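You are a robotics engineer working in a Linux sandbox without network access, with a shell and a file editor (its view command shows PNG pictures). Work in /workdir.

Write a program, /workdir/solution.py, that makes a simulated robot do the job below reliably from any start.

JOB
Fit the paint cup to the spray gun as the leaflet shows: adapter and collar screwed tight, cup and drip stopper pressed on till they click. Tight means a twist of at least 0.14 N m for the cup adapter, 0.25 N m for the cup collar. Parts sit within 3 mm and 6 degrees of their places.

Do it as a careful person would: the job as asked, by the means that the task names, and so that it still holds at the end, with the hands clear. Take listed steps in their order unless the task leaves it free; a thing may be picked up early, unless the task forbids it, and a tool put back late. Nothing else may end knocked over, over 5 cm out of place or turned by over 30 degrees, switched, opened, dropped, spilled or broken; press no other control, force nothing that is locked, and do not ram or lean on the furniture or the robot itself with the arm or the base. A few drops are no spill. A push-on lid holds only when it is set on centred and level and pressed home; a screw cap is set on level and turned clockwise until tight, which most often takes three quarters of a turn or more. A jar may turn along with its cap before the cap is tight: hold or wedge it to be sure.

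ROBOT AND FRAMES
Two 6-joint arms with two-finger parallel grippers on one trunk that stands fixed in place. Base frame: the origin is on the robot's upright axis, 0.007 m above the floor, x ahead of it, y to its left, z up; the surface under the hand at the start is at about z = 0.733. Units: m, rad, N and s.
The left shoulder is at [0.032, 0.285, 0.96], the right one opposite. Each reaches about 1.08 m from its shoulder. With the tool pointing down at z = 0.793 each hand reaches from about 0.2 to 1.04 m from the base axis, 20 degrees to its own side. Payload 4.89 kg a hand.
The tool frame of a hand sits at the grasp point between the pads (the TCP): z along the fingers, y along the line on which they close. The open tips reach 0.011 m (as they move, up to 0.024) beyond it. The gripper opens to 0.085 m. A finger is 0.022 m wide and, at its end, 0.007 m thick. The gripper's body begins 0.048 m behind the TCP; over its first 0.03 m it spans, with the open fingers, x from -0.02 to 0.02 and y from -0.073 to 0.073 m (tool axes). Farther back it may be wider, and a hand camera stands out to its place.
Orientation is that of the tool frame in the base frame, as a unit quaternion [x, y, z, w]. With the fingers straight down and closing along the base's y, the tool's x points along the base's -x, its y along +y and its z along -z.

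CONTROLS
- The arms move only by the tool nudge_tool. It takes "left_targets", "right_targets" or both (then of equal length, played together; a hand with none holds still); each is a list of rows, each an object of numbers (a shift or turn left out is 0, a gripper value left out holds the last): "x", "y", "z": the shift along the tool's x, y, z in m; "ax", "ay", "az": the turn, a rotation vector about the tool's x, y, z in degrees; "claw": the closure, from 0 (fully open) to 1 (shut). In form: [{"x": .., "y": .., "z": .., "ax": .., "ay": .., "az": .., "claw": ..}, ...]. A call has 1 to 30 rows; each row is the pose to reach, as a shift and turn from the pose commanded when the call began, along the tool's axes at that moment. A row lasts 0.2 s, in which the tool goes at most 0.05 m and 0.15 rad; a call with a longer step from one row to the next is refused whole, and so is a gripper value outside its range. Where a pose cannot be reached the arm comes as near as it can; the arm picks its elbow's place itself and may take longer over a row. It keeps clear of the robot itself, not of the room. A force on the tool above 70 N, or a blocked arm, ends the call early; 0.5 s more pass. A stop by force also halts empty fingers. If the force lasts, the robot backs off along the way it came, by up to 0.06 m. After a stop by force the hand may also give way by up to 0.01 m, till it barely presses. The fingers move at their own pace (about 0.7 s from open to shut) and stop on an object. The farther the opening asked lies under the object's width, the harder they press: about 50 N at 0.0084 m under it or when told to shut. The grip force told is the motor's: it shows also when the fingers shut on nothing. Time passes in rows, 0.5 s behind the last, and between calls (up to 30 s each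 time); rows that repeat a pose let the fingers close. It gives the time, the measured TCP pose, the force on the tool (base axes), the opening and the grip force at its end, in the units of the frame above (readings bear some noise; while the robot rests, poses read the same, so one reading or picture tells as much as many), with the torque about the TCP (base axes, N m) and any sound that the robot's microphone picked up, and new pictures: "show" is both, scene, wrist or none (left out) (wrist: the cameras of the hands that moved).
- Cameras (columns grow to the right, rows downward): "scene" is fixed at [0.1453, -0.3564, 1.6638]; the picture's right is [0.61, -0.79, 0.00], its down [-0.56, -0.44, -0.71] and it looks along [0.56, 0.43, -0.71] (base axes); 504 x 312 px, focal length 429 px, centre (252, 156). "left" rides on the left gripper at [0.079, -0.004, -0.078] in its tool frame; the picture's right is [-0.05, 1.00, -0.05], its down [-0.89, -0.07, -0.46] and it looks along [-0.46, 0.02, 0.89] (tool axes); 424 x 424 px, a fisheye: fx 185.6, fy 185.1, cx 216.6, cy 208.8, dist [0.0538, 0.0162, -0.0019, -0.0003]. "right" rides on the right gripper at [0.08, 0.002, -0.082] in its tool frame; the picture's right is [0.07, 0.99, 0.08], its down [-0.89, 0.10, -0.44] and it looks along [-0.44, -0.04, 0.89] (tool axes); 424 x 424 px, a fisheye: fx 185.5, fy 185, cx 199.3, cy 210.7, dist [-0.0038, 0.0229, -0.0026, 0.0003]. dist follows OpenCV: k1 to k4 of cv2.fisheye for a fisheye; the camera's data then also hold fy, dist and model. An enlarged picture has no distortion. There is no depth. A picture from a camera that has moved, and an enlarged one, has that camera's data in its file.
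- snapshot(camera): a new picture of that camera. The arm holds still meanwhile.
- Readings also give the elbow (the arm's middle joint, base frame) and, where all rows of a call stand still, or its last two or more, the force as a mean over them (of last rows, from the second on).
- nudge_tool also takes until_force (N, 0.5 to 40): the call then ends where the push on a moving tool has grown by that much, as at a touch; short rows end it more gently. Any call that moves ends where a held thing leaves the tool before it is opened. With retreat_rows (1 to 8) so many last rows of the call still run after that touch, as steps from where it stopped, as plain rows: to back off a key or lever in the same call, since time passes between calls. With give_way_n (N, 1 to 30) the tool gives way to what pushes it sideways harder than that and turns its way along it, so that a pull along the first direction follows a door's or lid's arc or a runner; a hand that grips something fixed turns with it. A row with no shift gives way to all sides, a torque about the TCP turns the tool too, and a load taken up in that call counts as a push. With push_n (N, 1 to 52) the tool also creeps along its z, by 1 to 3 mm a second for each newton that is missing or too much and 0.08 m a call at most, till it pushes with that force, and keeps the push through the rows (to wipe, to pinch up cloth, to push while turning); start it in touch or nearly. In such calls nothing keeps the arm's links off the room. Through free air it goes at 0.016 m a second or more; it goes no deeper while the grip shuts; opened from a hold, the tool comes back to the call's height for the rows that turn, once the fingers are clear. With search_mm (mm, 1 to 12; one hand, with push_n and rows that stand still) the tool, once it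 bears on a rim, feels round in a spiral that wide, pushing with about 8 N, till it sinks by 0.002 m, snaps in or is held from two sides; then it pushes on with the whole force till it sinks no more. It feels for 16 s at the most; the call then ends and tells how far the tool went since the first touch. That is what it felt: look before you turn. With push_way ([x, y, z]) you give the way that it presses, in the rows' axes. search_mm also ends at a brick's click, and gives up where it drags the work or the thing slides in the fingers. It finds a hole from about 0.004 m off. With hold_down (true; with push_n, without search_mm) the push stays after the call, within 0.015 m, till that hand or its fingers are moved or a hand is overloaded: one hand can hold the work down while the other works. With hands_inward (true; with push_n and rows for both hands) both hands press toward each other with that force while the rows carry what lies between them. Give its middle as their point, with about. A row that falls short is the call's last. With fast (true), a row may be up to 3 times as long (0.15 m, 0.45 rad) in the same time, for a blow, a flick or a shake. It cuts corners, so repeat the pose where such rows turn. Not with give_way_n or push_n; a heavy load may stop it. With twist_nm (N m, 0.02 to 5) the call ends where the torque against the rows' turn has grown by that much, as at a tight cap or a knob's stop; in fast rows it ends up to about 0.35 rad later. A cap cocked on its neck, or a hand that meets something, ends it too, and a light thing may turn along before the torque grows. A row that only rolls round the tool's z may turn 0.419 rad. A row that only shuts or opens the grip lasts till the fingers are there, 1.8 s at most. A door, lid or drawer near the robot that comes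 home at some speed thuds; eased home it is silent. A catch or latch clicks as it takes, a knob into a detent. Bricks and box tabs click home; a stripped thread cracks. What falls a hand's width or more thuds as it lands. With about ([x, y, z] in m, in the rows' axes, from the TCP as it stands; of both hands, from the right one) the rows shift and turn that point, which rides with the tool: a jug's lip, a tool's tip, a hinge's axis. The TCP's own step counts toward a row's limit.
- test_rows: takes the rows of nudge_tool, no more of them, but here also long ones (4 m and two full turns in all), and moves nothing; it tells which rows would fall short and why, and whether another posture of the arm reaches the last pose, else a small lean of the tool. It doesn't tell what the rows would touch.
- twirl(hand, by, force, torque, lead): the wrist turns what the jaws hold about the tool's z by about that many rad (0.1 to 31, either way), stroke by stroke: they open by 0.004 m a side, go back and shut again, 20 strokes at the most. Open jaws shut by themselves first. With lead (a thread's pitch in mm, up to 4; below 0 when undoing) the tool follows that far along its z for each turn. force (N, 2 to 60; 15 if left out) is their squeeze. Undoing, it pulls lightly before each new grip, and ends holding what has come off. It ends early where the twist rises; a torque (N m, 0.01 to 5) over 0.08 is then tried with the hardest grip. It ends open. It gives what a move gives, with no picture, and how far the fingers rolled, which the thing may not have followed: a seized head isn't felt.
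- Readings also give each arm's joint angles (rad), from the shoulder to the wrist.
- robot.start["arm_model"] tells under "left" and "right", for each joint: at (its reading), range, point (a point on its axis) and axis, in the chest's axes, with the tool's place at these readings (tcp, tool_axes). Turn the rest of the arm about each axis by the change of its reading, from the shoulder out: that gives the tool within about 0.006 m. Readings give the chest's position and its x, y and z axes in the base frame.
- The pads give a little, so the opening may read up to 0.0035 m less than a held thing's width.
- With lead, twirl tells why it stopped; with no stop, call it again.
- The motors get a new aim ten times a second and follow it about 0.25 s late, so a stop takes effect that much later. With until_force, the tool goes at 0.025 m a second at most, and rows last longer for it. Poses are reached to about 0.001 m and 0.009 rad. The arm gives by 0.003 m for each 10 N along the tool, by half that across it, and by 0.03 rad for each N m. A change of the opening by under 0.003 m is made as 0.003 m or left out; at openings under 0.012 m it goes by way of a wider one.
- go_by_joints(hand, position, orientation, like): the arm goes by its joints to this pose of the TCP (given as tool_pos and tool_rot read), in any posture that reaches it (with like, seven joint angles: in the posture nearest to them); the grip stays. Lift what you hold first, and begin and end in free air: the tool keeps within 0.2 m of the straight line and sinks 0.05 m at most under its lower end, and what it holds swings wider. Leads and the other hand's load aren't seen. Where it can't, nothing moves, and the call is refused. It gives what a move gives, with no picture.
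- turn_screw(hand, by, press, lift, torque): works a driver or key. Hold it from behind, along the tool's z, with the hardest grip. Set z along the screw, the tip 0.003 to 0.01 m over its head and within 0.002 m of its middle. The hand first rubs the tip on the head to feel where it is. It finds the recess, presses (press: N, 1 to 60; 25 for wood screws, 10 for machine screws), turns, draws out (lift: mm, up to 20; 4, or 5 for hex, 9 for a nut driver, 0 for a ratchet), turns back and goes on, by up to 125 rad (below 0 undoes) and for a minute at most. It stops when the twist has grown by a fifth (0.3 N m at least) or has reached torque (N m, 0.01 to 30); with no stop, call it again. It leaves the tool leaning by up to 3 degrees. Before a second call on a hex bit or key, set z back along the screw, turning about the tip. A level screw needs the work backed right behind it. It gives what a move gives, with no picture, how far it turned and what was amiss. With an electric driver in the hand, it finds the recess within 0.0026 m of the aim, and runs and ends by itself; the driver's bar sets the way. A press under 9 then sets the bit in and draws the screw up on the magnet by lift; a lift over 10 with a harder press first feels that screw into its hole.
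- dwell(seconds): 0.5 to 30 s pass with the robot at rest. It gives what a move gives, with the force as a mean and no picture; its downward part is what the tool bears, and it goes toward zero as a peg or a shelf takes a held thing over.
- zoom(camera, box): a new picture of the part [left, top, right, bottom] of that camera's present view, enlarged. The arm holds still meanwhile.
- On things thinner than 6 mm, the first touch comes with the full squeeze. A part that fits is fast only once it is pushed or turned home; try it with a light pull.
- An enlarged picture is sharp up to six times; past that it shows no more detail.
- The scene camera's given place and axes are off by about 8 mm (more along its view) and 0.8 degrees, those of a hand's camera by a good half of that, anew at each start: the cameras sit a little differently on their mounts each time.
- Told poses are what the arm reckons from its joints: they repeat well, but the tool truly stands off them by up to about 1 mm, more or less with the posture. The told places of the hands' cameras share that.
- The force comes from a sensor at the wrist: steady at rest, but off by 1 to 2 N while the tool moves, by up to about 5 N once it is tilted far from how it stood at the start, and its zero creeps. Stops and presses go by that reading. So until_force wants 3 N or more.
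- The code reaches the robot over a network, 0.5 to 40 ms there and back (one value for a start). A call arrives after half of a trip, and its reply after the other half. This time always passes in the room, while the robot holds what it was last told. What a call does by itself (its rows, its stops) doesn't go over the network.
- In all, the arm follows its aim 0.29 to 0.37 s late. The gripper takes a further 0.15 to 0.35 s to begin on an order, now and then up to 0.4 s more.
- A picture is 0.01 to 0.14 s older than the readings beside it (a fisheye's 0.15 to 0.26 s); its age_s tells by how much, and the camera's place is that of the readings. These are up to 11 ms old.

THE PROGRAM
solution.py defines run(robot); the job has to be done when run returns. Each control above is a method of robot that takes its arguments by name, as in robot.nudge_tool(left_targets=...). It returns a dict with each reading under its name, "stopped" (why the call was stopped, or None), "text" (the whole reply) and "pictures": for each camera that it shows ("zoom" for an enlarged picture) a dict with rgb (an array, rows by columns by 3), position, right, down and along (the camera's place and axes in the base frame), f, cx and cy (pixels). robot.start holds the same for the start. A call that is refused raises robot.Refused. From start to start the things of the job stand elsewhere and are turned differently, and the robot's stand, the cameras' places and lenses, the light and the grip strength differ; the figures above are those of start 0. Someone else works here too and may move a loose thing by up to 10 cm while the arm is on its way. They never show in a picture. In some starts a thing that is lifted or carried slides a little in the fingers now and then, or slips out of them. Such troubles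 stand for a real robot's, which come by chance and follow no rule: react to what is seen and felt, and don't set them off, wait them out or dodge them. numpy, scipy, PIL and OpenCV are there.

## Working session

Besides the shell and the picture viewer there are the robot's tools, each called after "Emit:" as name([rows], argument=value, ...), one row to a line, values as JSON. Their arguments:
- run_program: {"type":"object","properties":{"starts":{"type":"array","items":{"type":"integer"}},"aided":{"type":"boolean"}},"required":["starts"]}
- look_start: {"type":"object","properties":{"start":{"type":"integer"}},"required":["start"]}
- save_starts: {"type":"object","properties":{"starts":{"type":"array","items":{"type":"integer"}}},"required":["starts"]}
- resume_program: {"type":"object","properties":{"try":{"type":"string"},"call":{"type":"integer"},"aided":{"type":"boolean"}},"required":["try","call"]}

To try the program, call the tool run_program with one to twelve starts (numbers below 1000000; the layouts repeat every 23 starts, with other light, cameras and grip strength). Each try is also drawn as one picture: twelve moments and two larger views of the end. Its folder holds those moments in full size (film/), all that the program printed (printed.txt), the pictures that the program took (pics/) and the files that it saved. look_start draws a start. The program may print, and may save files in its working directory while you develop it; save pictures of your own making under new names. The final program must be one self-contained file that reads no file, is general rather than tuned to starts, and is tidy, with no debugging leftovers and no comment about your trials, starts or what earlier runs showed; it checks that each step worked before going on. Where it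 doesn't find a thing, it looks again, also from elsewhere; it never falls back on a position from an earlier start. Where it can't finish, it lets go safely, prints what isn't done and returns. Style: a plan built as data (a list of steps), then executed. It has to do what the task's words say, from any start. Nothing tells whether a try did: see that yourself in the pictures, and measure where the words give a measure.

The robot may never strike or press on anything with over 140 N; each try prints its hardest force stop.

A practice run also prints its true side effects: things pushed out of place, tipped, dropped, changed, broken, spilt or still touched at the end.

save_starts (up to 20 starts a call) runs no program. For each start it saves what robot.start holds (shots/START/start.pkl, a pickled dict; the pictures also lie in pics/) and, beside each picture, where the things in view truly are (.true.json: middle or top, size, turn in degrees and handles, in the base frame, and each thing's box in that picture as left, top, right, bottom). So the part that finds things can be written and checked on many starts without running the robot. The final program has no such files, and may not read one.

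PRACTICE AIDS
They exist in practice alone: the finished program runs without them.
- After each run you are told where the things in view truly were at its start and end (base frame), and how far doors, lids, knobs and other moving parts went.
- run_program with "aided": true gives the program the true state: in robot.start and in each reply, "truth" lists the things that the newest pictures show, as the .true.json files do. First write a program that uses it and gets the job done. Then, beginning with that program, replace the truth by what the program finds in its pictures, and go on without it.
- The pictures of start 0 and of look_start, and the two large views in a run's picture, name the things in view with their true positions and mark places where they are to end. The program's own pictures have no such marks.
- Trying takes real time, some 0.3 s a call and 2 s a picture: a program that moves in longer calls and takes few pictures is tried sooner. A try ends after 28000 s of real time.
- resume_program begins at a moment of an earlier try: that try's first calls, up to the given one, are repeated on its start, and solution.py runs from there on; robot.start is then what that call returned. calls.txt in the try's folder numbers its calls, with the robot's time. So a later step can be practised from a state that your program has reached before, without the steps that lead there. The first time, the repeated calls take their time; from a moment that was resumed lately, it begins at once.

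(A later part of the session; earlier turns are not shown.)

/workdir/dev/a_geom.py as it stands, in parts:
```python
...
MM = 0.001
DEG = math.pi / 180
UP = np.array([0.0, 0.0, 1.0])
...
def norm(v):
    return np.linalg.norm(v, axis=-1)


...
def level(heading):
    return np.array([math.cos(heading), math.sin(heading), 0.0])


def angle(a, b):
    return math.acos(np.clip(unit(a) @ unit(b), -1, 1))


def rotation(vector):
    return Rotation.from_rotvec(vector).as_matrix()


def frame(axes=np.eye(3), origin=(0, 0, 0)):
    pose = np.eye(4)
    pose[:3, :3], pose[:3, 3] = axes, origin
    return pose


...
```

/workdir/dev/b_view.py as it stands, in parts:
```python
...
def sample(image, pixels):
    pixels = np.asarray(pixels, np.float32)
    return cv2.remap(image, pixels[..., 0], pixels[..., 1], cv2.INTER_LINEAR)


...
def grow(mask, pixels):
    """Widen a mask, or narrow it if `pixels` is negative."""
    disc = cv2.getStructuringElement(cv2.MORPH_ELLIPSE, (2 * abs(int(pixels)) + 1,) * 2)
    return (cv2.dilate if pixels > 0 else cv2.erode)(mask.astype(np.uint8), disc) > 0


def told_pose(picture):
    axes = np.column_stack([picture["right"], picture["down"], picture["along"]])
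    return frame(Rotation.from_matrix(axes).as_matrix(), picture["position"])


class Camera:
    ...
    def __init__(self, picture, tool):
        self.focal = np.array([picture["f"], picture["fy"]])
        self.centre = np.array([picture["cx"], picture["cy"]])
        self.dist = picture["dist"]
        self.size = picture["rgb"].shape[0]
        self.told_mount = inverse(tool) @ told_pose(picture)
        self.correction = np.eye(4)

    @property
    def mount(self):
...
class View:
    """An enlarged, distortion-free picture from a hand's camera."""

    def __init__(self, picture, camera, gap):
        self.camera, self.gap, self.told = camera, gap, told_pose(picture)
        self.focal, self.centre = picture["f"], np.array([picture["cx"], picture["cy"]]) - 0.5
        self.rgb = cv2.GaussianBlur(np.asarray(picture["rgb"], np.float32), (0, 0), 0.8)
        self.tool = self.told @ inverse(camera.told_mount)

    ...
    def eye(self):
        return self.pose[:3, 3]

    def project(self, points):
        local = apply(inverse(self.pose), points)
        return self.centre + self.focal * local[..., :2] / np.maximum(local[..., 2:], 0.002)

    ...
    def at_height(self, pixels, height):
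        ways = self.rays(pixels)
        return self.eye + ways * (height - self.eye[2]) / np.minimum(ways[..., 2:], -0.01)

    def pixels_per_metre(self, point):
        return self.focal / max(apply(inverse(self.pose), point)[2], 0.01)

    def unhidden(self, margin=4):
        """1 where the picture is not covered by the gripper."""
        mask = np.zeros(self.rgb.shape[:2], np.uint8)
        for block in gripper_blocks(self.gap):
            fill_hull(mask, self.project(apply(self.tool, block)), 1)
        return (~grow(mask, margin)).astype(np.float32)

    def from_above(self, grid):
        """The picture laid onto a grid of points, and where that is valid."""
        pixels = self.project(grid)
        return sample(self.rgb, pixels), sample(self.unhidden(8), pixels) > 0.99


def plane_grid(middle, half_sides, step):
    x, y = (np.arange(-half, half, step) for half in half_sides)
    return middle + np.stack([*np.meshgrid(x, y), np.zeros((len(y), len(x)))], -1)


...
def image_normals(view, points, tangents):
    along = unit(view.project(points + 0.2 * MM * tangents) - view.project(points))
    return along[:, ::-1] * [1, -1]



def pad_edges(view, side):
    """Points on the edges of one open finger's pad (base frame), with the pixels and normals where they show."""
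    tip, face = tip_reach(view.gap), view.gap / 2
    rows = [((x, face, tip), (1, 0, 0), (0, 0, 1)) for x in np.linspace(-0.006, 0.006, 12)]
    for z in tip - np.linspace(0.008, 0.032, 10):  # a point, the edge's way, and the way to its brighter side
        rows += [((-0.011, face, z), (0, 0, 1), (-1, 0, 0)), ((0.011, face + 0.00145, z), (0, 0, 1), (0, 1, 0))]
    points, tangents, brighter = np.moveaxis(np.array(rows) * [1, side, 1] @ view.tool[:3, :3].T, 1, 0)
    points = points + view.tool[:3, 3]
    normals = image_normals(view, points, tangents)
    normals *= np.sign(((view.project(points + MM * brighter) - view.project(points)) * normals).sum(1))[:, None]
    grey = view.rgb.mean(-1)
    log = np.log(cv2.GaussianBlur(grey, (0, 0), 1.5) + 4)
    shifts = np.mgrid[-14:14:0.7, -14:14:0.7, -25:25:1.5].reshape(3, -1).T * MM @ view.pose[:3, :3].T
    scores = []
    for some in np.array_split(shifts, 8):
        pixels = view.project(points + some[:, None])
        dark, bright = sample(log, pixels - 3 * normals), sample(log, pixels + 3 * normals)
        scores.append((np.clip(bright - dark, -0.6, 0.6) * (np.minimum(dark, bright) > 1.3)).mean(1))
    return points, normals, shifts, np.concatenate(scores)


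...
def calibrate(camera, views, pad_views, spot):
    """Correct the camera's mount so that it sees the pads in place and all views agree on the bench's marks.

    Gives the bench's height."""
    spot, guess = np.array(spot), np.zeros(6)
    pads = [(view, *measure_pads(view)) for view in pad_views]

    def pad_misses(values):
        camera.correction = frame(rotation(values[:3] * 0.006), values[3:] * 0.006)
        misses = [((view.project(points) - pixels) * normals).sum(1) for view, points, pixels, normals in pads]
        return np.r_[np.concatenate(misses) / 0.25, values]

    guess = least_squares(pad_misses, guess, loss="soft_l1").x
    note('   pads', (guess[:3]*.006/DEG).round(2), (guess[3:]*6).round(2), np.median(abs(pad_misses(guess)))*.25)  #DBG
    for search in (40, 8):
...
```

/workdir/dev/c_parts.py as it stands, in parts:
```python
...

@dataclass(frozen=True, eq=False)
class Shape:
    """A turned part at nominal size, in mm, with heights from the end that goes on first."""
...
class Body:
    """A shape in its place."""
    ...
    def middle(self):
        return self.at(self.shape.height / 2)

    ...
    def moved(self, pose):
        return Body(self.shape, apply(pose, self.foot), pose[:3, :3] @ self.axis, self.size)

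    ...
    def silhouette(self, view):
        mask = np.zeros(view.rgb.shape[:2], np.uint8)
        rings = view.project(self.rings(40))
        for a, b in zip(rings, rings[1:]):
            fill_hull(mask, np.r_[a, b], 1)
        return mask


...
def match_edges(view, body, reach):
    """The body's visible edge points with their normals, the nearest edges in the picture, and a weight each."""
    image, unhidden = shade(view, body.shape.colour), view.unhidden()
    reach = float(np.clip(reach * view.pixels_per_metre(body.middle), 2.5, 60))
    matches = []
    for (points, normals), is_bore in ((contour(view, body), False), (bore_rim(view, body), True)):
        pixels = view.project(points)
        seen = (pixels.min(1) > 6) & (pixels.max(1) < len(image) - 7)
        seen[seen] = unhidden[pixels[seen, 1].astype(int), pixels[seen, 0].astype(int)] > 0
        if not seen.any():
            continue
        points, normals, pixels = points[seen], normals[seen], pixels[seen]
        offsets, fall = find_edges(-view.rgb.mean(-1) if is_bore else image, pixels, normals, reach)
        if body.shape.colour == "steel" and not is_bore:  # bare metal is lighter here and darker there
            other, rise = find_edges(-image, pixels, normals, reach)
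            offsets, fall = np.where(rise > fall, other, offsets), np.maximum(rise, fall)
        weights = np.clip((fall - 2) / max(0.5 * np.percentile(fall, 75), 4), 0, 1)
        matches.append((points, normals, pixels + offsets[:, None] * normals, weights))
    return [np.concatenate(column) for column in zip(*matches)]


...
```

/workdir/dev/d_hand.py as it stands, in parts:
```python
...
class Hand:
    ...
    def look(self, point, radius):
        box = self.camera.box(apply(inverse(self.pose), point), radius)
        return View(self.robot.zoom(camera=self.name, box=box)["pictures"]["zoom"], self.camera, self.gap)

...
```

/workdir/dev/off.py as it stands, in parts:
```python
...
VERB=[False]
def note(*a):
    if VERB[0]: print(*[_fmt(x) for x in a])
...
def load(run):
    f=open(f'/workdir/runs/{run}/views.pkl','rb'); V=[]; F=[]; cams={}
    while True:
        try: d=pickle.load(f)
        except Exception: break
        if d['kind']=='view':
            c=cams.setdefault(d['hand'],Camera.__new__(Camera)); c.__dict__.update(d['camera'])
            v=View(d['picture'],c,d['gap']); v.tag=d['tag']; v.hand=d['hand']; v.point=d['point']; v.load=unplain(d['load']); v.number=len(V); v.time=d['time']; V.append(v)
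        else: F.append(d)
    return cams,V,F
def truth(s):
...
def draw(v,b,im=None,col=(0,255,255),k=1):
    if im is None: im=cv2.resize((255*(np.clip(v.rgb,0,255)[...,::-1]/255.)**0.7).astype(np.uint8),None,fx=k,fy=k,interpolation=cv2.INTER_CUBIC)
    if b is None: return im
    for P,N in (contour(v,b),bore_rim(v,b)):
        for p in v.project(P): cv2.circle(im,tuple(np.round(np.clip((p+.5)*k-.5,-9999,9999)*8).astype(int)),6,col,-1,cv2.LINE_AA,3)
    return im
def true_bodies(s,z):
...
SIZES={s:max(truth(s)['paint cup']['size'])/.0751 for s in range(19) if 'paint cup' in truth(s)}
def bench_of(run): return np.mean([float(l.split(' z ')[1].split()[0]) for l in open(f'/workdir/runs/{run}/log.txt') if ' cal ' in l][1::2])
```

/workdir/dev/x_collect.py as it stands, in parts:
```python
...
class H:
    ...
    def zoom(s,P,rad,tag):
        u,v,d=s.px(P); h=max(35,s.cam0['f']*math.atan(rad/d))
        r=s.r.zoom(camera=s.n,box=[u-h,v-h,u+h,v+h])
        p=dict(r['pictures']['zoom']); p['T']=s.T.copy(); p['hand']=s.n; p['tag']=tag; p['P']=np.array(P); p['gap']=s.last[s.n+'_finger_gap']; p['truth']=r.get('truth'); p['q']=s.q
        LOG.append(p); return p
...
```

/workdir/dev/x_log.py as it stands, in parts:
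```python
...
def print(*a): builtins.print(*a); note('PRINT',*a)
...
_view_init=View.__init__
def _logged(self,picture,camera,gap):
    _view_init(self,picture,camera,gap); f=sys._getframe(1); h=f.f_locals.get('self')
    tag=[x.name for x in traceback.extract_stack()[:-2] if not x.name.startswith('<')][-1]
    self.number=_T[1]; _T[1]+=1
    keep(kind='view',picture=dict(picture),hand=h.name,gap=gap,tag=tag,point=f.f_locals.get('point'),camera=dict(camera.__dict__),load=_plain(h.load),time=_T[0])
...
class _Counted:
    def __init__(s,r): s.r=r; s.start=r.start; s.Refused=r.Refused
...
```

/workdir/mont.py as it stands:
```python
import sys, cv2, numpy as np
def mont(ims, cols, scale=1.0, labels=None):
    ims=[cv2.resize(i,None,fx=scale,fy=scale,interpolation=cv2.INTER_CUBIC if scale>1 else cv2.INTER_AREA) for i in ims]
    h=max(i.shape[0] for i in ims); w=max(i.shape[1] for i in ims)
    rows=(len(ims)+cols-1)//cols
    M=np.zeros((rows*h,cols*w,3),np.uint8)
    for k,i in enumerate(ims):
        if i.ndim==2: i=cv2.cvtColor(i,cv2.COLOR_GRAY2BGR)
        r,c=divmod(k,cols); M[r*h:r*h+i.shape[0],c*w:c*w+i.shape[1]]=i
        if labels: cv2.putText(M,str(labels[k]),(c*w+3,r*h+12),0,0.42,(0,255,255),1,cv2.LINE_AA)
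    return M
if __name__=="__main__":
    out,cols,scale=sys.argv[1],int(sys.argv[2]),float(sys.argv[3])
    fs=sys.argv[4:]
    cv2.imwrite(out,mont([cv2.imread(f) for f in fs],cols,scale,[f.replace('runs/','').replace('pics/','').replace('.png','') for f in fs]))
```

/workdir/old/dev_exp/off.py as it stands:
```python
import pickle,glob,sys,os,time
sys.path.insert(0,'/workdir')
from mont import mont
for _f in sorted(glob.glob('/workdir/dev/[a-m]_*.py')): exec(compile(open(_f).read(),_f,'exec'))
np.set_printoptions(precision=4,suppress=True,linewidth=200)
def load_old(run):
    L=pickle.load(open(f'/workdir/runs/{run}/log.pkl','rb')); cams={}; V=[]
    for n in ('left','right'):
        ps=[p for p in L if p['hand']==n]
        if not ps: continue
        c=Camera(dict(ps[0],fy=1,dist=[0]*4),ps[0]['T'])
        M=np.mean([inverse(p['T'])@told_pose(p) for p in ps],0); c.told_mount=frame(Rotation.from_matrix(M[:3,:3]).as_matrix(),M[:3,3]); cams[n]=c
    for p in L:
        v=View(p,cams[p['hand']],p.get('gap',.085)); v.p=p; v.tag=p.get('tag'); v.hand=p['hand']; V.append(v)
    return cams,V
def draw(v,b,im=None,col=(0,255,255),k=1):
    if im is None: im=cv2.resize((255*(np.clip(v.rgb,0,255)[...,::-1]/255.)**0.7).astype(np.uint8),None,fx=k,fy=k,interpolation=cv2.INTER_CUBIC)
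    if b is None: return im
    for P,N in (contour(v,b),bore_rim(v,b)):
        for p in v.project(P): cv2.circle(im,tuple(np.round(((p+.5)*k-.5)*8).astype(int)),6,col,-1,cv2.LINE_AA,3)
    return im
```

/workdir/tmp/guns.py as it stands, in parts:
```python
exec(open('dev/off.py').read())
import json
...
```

View /workdir/tmp/a.png

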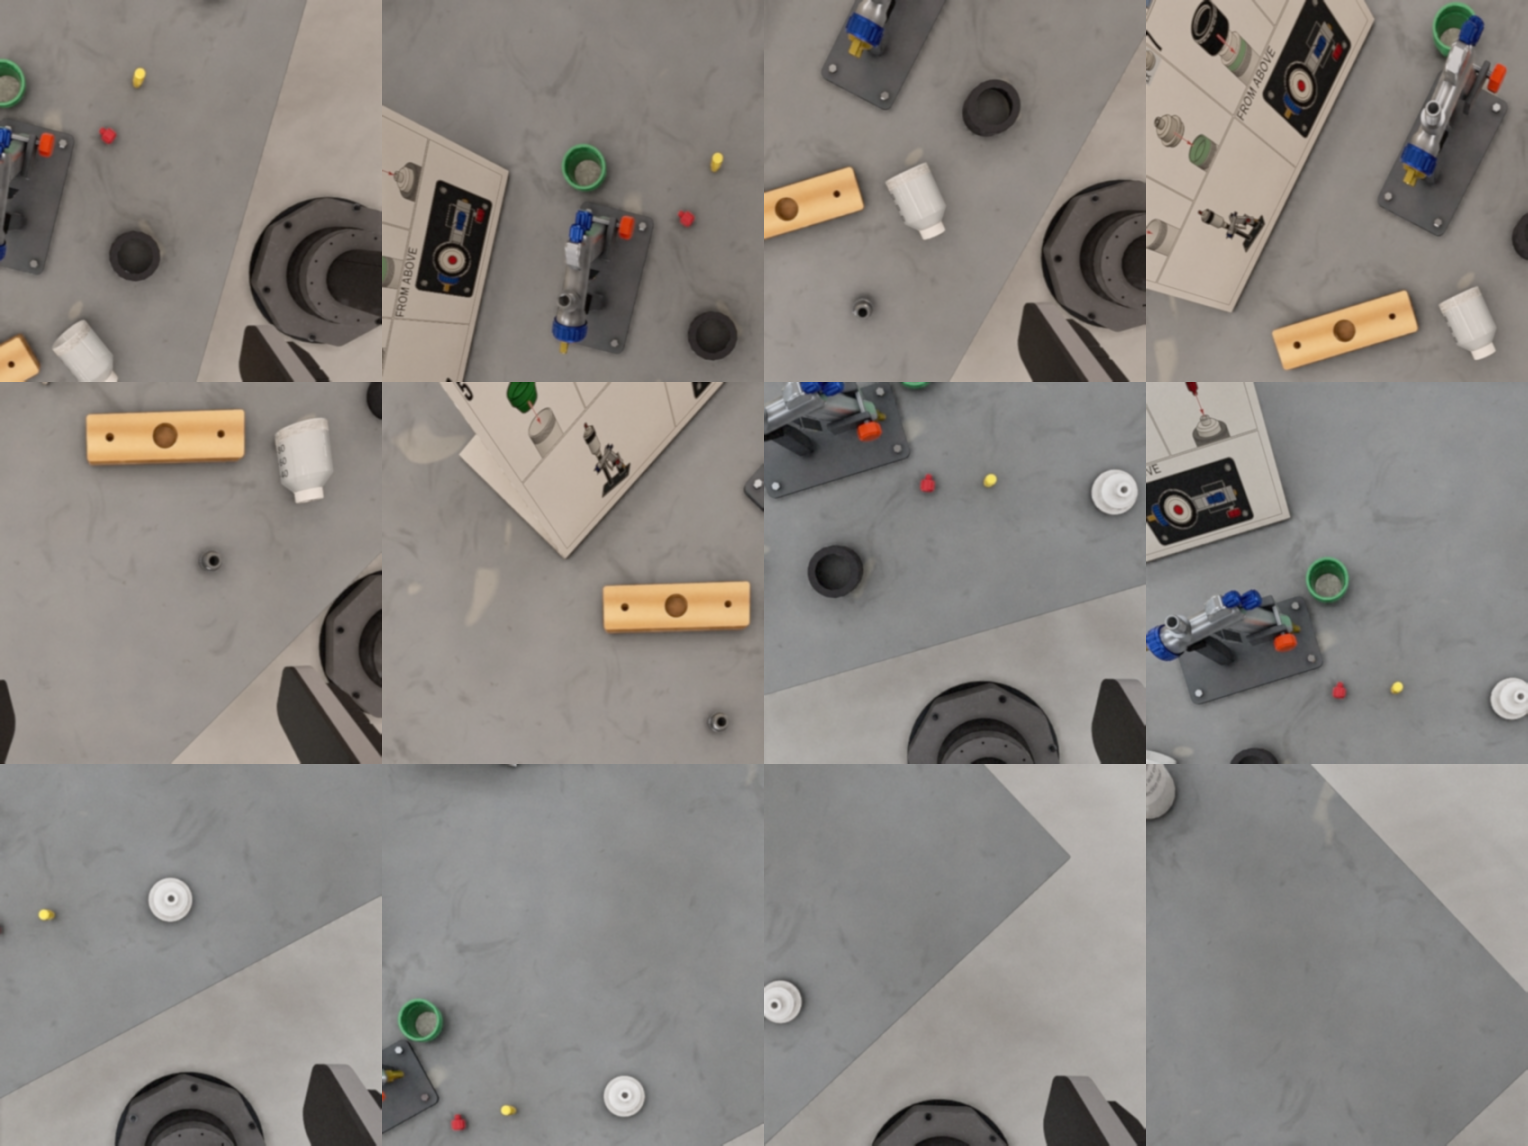

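```bash
cd /workdir && python - <<'E'
import re
s=open('dev/c_parts.py').read()
a=s.index('@dataclass(frozen=True, eq=False)\nclass Shape'); b=s.index('@dataclass(frozen=True, eq=False)\nclass Body')
s=s[:a]+'''@dataclass(frozen=True)
class Grip:
    """Where the pads take a part, in mm at nominal size."""
    width: float
    low: float  # the least height at which they may touch it
    floor: float  # the least height of any corner of a pad
    depth: float  # how far the finger tips reach past the part's axis


@dataclass(frozen=True, eq=False)
class Shape:
    """A turned part at nominal size, in mm, with heights from the end that goes on first."""
    name: str
    colour: str
    outline: tuple  # (radius, height) from foot to top
    grip: Grip = None
    bore: float = 0.0  # radius of the hole in the top
    foot_bore: float = 0.0
    tilts: tuple = (0, 90, 180)  # the ways in which it can rest, in degrees from upright

    @property
    def radius(self):
        return max(r for r, _ in self.outline)

    @property
    def height(self):
        return self.outline[-1][1]

    def resting(self, spot, tilt, heading, size):
        """The part at rest with its middle over a spot on the bench."""
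        sin, cos = math.sin(tilt * DEG), math.cos(tilt * DEG)
        axis = sin * level(heading) + cos * UP
        rise = max(r * sin - h * cos for r, h in self.outline)
        return Body(self, spot + (rise * UP - self.height / 2 * sin * level(heading)) * size * MM, axis, size)


STRAINER = Shape("inlet strainer", "yellow", ((3.1, 0), (4.1, 1.3), (4.1, 10.8), (5.4, 10.8), (5.4, 29), (4.1, 30.5)),
                 Grip(10.8, 15, 13, 6))
ADAPTER = Shape("cup adapter", "steel", ((10.8, 0), (11.4, 0.8), (11.4, 14.7), (9, 15), (9, 24.8), (7.5, 26.5)),
                Grip(22.6, 5.5, 3.5, 5), bore=5.7, foot_bore=7.5)
CUP = Shape("paint cup", "white", ((12.6, 0), (12.6, 10.4), (24.2, 24), (24.2, 64), (24.4, 65), (24.4, 75.1)),
            Grip(48.4, 36, 30, 11))
SIEVE = Shape("cup sieve", "green", ((17, 0), (22.3, 13.8), (24.3, 13.8), (24.3, 22.4)),
              Grip(48.6, 15.5, 12, 4), bore=21.3)
LID = Shape("cup lid", "white", ((19, 0), (20.9, 1.7), (20.9, 7.9), (24.2, 7.9), (24.2, 9.9), (18.4, 9.9),
                                 (18.4, 19.5), (15, 22.3), (7.4, 22.3), (7.4, 29.6)),
            Grip(36.8, 12, 11.3, 4), bore=3.7, tilts=(0, 130, 180))
COLLAR = Shape("cup collar", "black", ((28.2, 0), (28.2, 22), (27.4, 24.3)), Grip(56.4, 5.5, 3, 8), bore=19.5)
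STOPPER = Shape("drip stopper", "red", ((2.4, 0), (3.5, 1.1), (3.5, 7.2), (7.5, 7.2), (7.5, 16.3), (5.4, 18.9)),
                Grip(15, 8.5, 2, 4), tilts=(90, 180))
INLET = Shape("gun inlet", "steel", ((7, 0), (7, 10), (6, 11)), bore=4.6)
PARTS = (STRAINER, ADAPTER, CUP, SIEVE, LID, COLLAR, STOPPER)


'''+s[b:]
open('dev/c_parts.py','w').write(s)
s=open('dev/b_view.py').read()
s=s.replace("-25:25:1.5]","-30:30:1.5]").replace("return along[:, ::-1] * [1, -1]\n\n\n\n","return along[:, ::-1] * [1, -1]\n\n\n")
s=s.replace("        self.correction = np.eye(4)\n","        self.correction = np.eye(4)\n        self.bench_colour = None\n")
s=s.replace('''    def unhidden(self, margin=4):
        """1 where the picture is not covered by the gripper."""''','''    @functools.cached_property
    def unhidden(self):
        """1 where the picture is not covered by the gripper."""''').replace("(~grow(mask, margin))","(~grow(mask, 5))").replace("self.unhidden(8)","self.unhidden")
s=s.replace('''    def from_above(self, grid):''','''    @functools.cached_property
    def colours(self):
        """A mask for each colour that matters, judged against the bench's grey."""
        rgb = self.rgb / self.camera.bench_colour
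        rgb /= np.clip(np.median(rgb[self.unhidden > 0]), 0.85, 1.15)
        red, green, blue = np.moveaxis(rgb, -1, 0)
        grey = rgb.mean(-1)
        plain = np.ptp(rgb, axis=-1) < 0.2 * grey + 0.06
        gaps = round(1.5 * MM * self.focal / self.distance)
        masks = {"yellow": (np.minimum(red, green) > 1.8 * blue + 0.05) & (green > 0.65 * red),
                 "red": red > 1.9 * np.maximum(green, blue) + 0.05,
                 "green": green > 1.2 * np.maximum(red, blue) + 0.04,
                 "blue": blue > 1.5 * np.maximum(red, green) + 0.05,
                 "white": plain & (grey > 1.22),
                 "black": plain & (grey < 0.45),
                 "steel": grow(grow(plain & (grey < 0.65), gaps), -gaps)}
        masks = {name: filled(mask) for name, mask in masks.items()}
        masks["bench"] = plain & (grey > 0.55) & (grey < 1.22)
        return {name: mask.astype(np.float32) for name, mask in masks.items()}

    def from_above(self, grid):''')
s=s.replace('''def told_pose(picture):''','''def filled(mask):
    mask = mask.astype(np.uint8)
    return cv2.drawContours(mask, cv2.findContours(mask, cv2.RETR_EXTERNAL, cv2.CHAIN_APPROX_SIMPLE)[0], -1, 1, -1)


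def told_pose(picture):''')
s=s.replace('''    def __init__(self, picture, camera, gap):
        self.camera, self.gap, self.told = camera, gap, told_pose(picture)''','''    def __init__(self, picture, camera, gap, distance):
        self.camera, self.gap, self.distance, self.told = camera, gap, distance, told_pose(picture)''')
s=s.replace('''    spot, guess = np.array(spot), np.zeros(6)
''','''    spot, guess = np.array(spot), np.zeros(6)
    camera.bench_colour = np.median([view.rgb for view in views], axis=(0, 1, 2))
''')
open('dev/b_view.py','w').write(s)
s=open('dev/c_parts.py').read(); s=s.replace("view.unhidden()","view.unhidden"); open('dev/c_parts.py','w').write(s)
s=open('dev/d_hand.py').read()
s=s.replace('''        return View(self.robot.zoom(camera=self.name, box=box)["pictures"]["zoom"], self.camera, self.gap)''','''        picture = self.robot.zoom(camera=self.name, box=box)["pictures"]["zoom"]
        return View(picture, self.camera, self.gap, norm(point - picture["position"]))''')
open('dev/d_hand.py','w').write(s)
s=open('dev/x_log.py').read()
s=s.replace("def _logged(self,picture,camera,gap):","def _logged(self,picture,camera,gap,distance):").replace("_view_init(self,picture,camera,gap);","_view_init(self,picture,camera,gap,distance);")
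open('dev/x_log.py','w').write(s)
s=open('dev/off.py').read()
s=s.replace("v=View(d['picture'],c,d['gap']);","v=View(d['picture'],c,d['gap'],norm(d['point']-d['picture']['position']));")
s=s.replace("    return cams,V,F","""    for h,c in cams.items():
        if getattr(c,'bench_colour',None) is None: c.bench_colour=np.median([v.rgb for v in V if v.hand==h][:12:2],axis=(0,1,2))
    return cams,V,F""")
open('dev/off.py','w').write(s)
E
cat > dev/f_find.py <<'E'


# ---------------------------------------------------------------- finding things

GUN_HEIGHT = 131  # of the inlet's top over the bench; from there, in mm: toward the nozzle, to its left, up
GUN_MARKS = (("blue", (26, 0, -35)), ("blue", (-67, 0, -8)), ("yellow", (48, 0, -33)), ("red", (-81, 27, -56)))
GUN_BLOCKS = ((10, 60, 18, -16), (-28, 10, 11, -15), (-85, -28, 12, 8), (-115, -40, 36, -35),
              (-112, 58, 47, -127))  # from, to, half the width, top


def likeness(body, views):
    """How well the body's colour fills its outline, with bare bench round it: about 1 if the part is there."""
    scores = []
    for view in views:
        centre, margin = view.project(body.middle), math.ceil(5 * MM * view.pixels_per_metre(body.middle))
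        if not sample(view.unhidden, [[centre]]):
            continue
        inside = body.silhouette(view)
        x, y, width, height = cv2.boundingRect(inside)
        part = np.s_[max(y - margin, 0):y + height + margin, max(x - margin, 0):x + width + margin]
        away = cv2.distanceTransform(1 - inside[part], cv2.DIST_L2, 3)
        own, bench, seen = view.colours[body.shape.colour][part], view.colours["bench"][part], view.unhidden[part] > 0
        ring = seen & (away > 0.2 * margin) & (away <= margin)
        if ring.any():
            scores.append(own[seen & (away == 0)].mean() - (own[ring].mean() + 1 - bench[ring].mean()) / 2)
    return sum(scores) / (len(scores) + 0.1)


def patches(view, shape, bench):
    """The pixels at which a patch of the part's colour and about its size stands out."""
    mask, scale = view.colours[shape.colour] * view.unhidden, view.focal / view.distance
    shrink = max(1.0, math.sqrt(shape.radius * shape.height / 2) * MM * scale / 6)
    small = cv2.resize(mask, None, fx=1 / shrink, fy=1 / shrink, interpolation=cv2.INTER_AREA)
    contrast = cv2.GaussianBlur(small, (0, 0), 4) - cv2.GaussianBlur(small, (0, 0), 10)
    rows, columns = np.nonzero((contrast > 0.2) & (contrast == cv2.dilate(contrast, np.ones((7, 7)))))
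    return (np.column_stack([columns, rows]) + 0.5) * shrink - 0.5


def centred(body, view):
    """The body shifted along the bench onto the patch of its colour."""
    inside = body.silhouette(view)
    near = cv2.distanceTransform(1 - inside, cv2.DIST_L2, 3) < 6 * MM * view.pixels_per_metre(body.middle)
    moments = [cv2.moments(mask * view.unhidden) for mask in (inside, view.colours[body.shape.colour] * near)]
    if not all(m["m00"] for m in moments):
        return body
    a, b = view.at_height([(m["m10"] / m["m00"], m["m01"] / m["m00"]) for m in moments], body.middle[2])
    return body.moved(frame(origin=b - a))


def sightings(shape, views, bench, size):
    """The ways in which the part may be lying on the bench, as (likeness, body), the best first."""
    found = []
    for view in views:
        for pixel in patches(view, shape, bench):
            for tilt in shape.tilts:
                height = shape.resting(bench * UP, tilt, 0, size).middle[2]
                spot = np.r_[view.at_height(pixel, height)[:2], bench]
                bodies = [centred(shape.resting(spot, tilt, heading * DEG, size), view)
                          for heading in range(0, 360 if tilt % 180 else 1, 20)]
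                best = max(bodies, key=lambda body: likeness(body, [view]))
                found.append((likeness(best, views), best))
    return sorted(found, key=lambda item: -item[0])


def colour_share(views, colour, points):
    """For each point, the share of the views in which it has the colour."""
    pixels = [view.project(points) for view in views]
    masks = [cv2.GaussianBlur(view.colours[colour], (0, 0), 4 * MM * view.focal / view.distance) for view in views]
    return sum(map(sample, masks, pixels)) / (1 + sum(sample(v.unhidden, p) for v, p in zip(views, pixels)))


def find_gun(views, grid, size):
    """The gun's frame (at the inlet's top, x toward the nozzle), by its coloured parts over a grid on the bench."""
    marks = np.array([place for _, place in GUN_MARKS]) * size * MM
    caps = grid + UP * (GUN_HEIGHT * size * MM + marks[0, 2])
    caps = caps.reshape(-1, 3)[np.argsort(colour_share(views, "blue", caps), axis=None)[-600:]]
    turns = np.array([rotation(heading * DEG * UP) for heading in range(0, 360, 2)])
    inlets = caps[:, None] - turns @ marks[0]
    score = np.mean([colour_share(views, colour, inlets + turns @ mark) for (colour, _), mark in zip(GUN_MARKS, marks)], 0)
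    cap, turn = np.unravel_index(np.argmax(score), score.shape)
    note('   gun', score.max(), inlets[cap, turn], 2 * turn)  #DBG
    return frame(turns[turn], inlets[cap, turn]) if score.max() > 0.25 else None
E
cat > tmp/t.py <<'E'
exec(open('dev/off.py').read())
VERB[0]=True
for s in (1,2,3,4,5,6,8,9,10,12,14,16):
    cams,V,F=load(f'024_start{s}'); z=bench_of(f'024_start{s}'); B=true_bodies(s,z)
    S=[v for v in V if v.tag=='survey']; t=time.time(); out=[]
    for sh in PARTS:
        R=sightings(sh,S,z,1.0)
        if not R: out.append(f'{sh.name.split()[1][:4]} NONE'); continue
        sc,b=R[0]; nxt=[r[0] for r in R if norm(r[1].middle-b.middle)>0.03]+[0]
        e=f'{norm(b.middle-B[sh].middle)*1000:.0f}mm {angle(b.axis,B[sh].axis)/DEG:.0f}d' if sh in B else '?'
        out.append(f'{sh.name.split()[1][:4]} {sc:.2f}/{nxt[0]:.2f} {e}')
    print(s,'%.2f'%SIZES.get(s,0),' | '.join(out),round(time.time()-t,1))
    g=find_gun(S,plane_grid(np.array([.85,0,z]),(.35,.8),.003),SIZES.get(s,1))
E
python tmp/t.py
```

```text
1 1.03 stra 0.76/0.04 3mm 0d | adap 0.88/0.70 872mm 90d | cup 0.74/0.69 1mm 170d | siev 0.70/0.39 1mm 0d | lid 0.78/0.59 3mm 0d | coll 0.91/0.33 1mm 0d | stop 0.80/0.09 1mm 179d 13.6
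   gun 0.6023 [ 0.8176 -0.2349  0.8778] 76
2 0.99 stra 0.77/0.18 ? | adap 0.73/0.44 4mm 0d | cup 0.85/0.60 1mm 2d | siev 0.74/0.56 1mm 0d | lid 0.88/0.57 0mm 0d | coll 0.86/0.63 1mm 0d | stop 0.81/-0.03 1mm 171d 16.3
   gun 0.6744 [0.9031 0.1534 0.8605] 106
3 1.01 stra 0.72/-0.03 0mm 0d | adap 0.74/0.68 3mm 0d | cup 0.81/0.57 1mm 4d | siev 0.79/0.00 2mm 0d | lid 0.75/0.61 2mm 0d | coll 0.90/0.43 1mm 0d | stop 0.80/0.04 3mm 90d 13.5
   gun 0.6423 [ 0.8686 -0.1835  0.8632] 76
4 1.00 stra 0.74/0.15 2mm 0d | adap 0.72/0.58 2mm 0d | cup 0.75/0.64 2mm 174d | siev 0.77/0.38 2mm 0d | lid 0.86/0.72 1mm 0d | coll 0.89/0.30 1mm 0d | stop 0.74/0.07 0mm 179d 17.4
   gun 0.7066 [ 0.8027 -0.2432  0.8628] 76
5 0.97 stra 0.69/-0.04 1mm 0d | adap 0.62/0.49 641mm 90d | cup 0.85/0.71 1mm 2d | siev 0.75/0.46 1mm 0d | lid 0.89/0.55 1mm 0d | coll 0.88/0.35 2mm 0d | stop 0.82/0.04 ? 14.4
   gun 0.6479 [ 0.8702 -0.1112  0.8756] 86
6 1.05 stra 0.82/-0.09 1mm 0d | adap 0.66/0.47 2mm 0d | cup 0.77/0.75 310mm 88d | siev 0.50/0.36 2mm 0d | lid 0.88/0.67 1mm 0d | coll 0.79/0.42 2mm 180d | stop 0.84/0.20 1mm 175d 15.7
   gun 0.6767 [0.8527 0.1841 0.8739] 100
8 1.03 stra 0.64/0.01 1mm 0d | adap 0.62/0.61 642mm 90d | cup 0.85/0.64 2mm 3d | siev 0.83/0.34 1mm 0d | lid 0.89/0.42 1mm 0d | coll 0.85/0.59 1mm 180d | stop 0.77/0.06 1mm 173d 14.5
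   gun 0.6898 [ 0.8542 -0.0915  0.872 ] 84
9 0.96 stra 0.75/-0.09 1mm 0d | adap 0.69/0.51 2mm 0d | cup 0.78/0.74 2mm 173d | siev 0.84/0.17 1mm 0d | lid 0.85/0.71 1mm 0d | coll 0.86/0.56 1mm 0d | stop 0.71/0.03 3mm 90d 15.8
   gun 0.6543 [0.8369 0.0301 0.8593] 92
10 1.08 stra 0.82/-0.06 ? | adap 0.76/0.64 650mm 90d | cup 0.66/0.56 3mm 9d | siev 0.55/0.00 1mm 0d | lid 0.76/0.44 1mm 0d | coll 0.59/0.27 6mm 180d | stop 0.82/0.06 1mm 177d 16.0
   gun 0.585 [ 0.8952 -0.3142  0.8791] 76
12 1.07 stra 0.84/0.19 2mm 0d | adap 0.52/0.49 405mm 90d | cup 0.70/0.64 3mm 8d | siev 0.49/0.45 887mm 90d | lid 0.84/0.59 2mm 0d | coll 0.68/0.51 1mm 180d | stop 0.79/0.02 1mm 178d 14.8
   gun 0.6507 [ 0.881  -0.0597  0.8806] 90
14 1.05 stra 0.79/-0.11 1mm 0d | adap 0.73/0.71 400mm 90d | cup 0.69/0.66 4mm 179d | siev 0.68/0.03 1mm 0d | lid 0.80/0.79 1mm 0d | coll 0.73/0.49 1mm 180d | stop 0.88/0.19 1mm 170d 18.4
   gun 0.6437 [0.7946 0.2985 0.8848] 104
16 1.01 stra 0.66/0.06 1mm 0d | adap 0.62/0.57 5mm 0d | cup 0.84/0.53 2mm 175d | siev 0.78/0.38 2mm 0d | lid 0.77/0.52 2mm 0d | coll 0.91/0.45 3mm 0d | stop 0.82/-0.01 2mm 178d 16.0
   gun 0.692 [0.8568 0.0888 0.8791] 96
```

```bash
cd /workdir && cat > tmp/t.py <<'E'
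exec(open('dev/off.py').read())
def paint(v):
    im=np.zeros(v.rgb.shape,np.uint8)+np.uint8([60,0,60])
    for n,c in (('bench',(128,128,128)),('steel',(255,200,0)),('white',(255,255,255)),('black',(0,0,0)),('yellow',(0,255,255)),('red',(0,0,255)),('green',(0,200,0)),('blue',(255,0,0))): im[v.colours[n]>0]=c
    return im
ims=[]
for s,idx in ((1,(0,7,9)),(10,(1,7,9)),(12,(0,1,7))):
    cams,V,F=load(f'024_start{s}'); S=[v for v in V if v.tag=='survey']
    for i in idx: ims+=[draw(S[i],None),paint(S[i])]
cv2.imwrite('tmp/a.png',mont(ims,6,0.72))
E
python tmp/t.py
```

```text
(no output)
```

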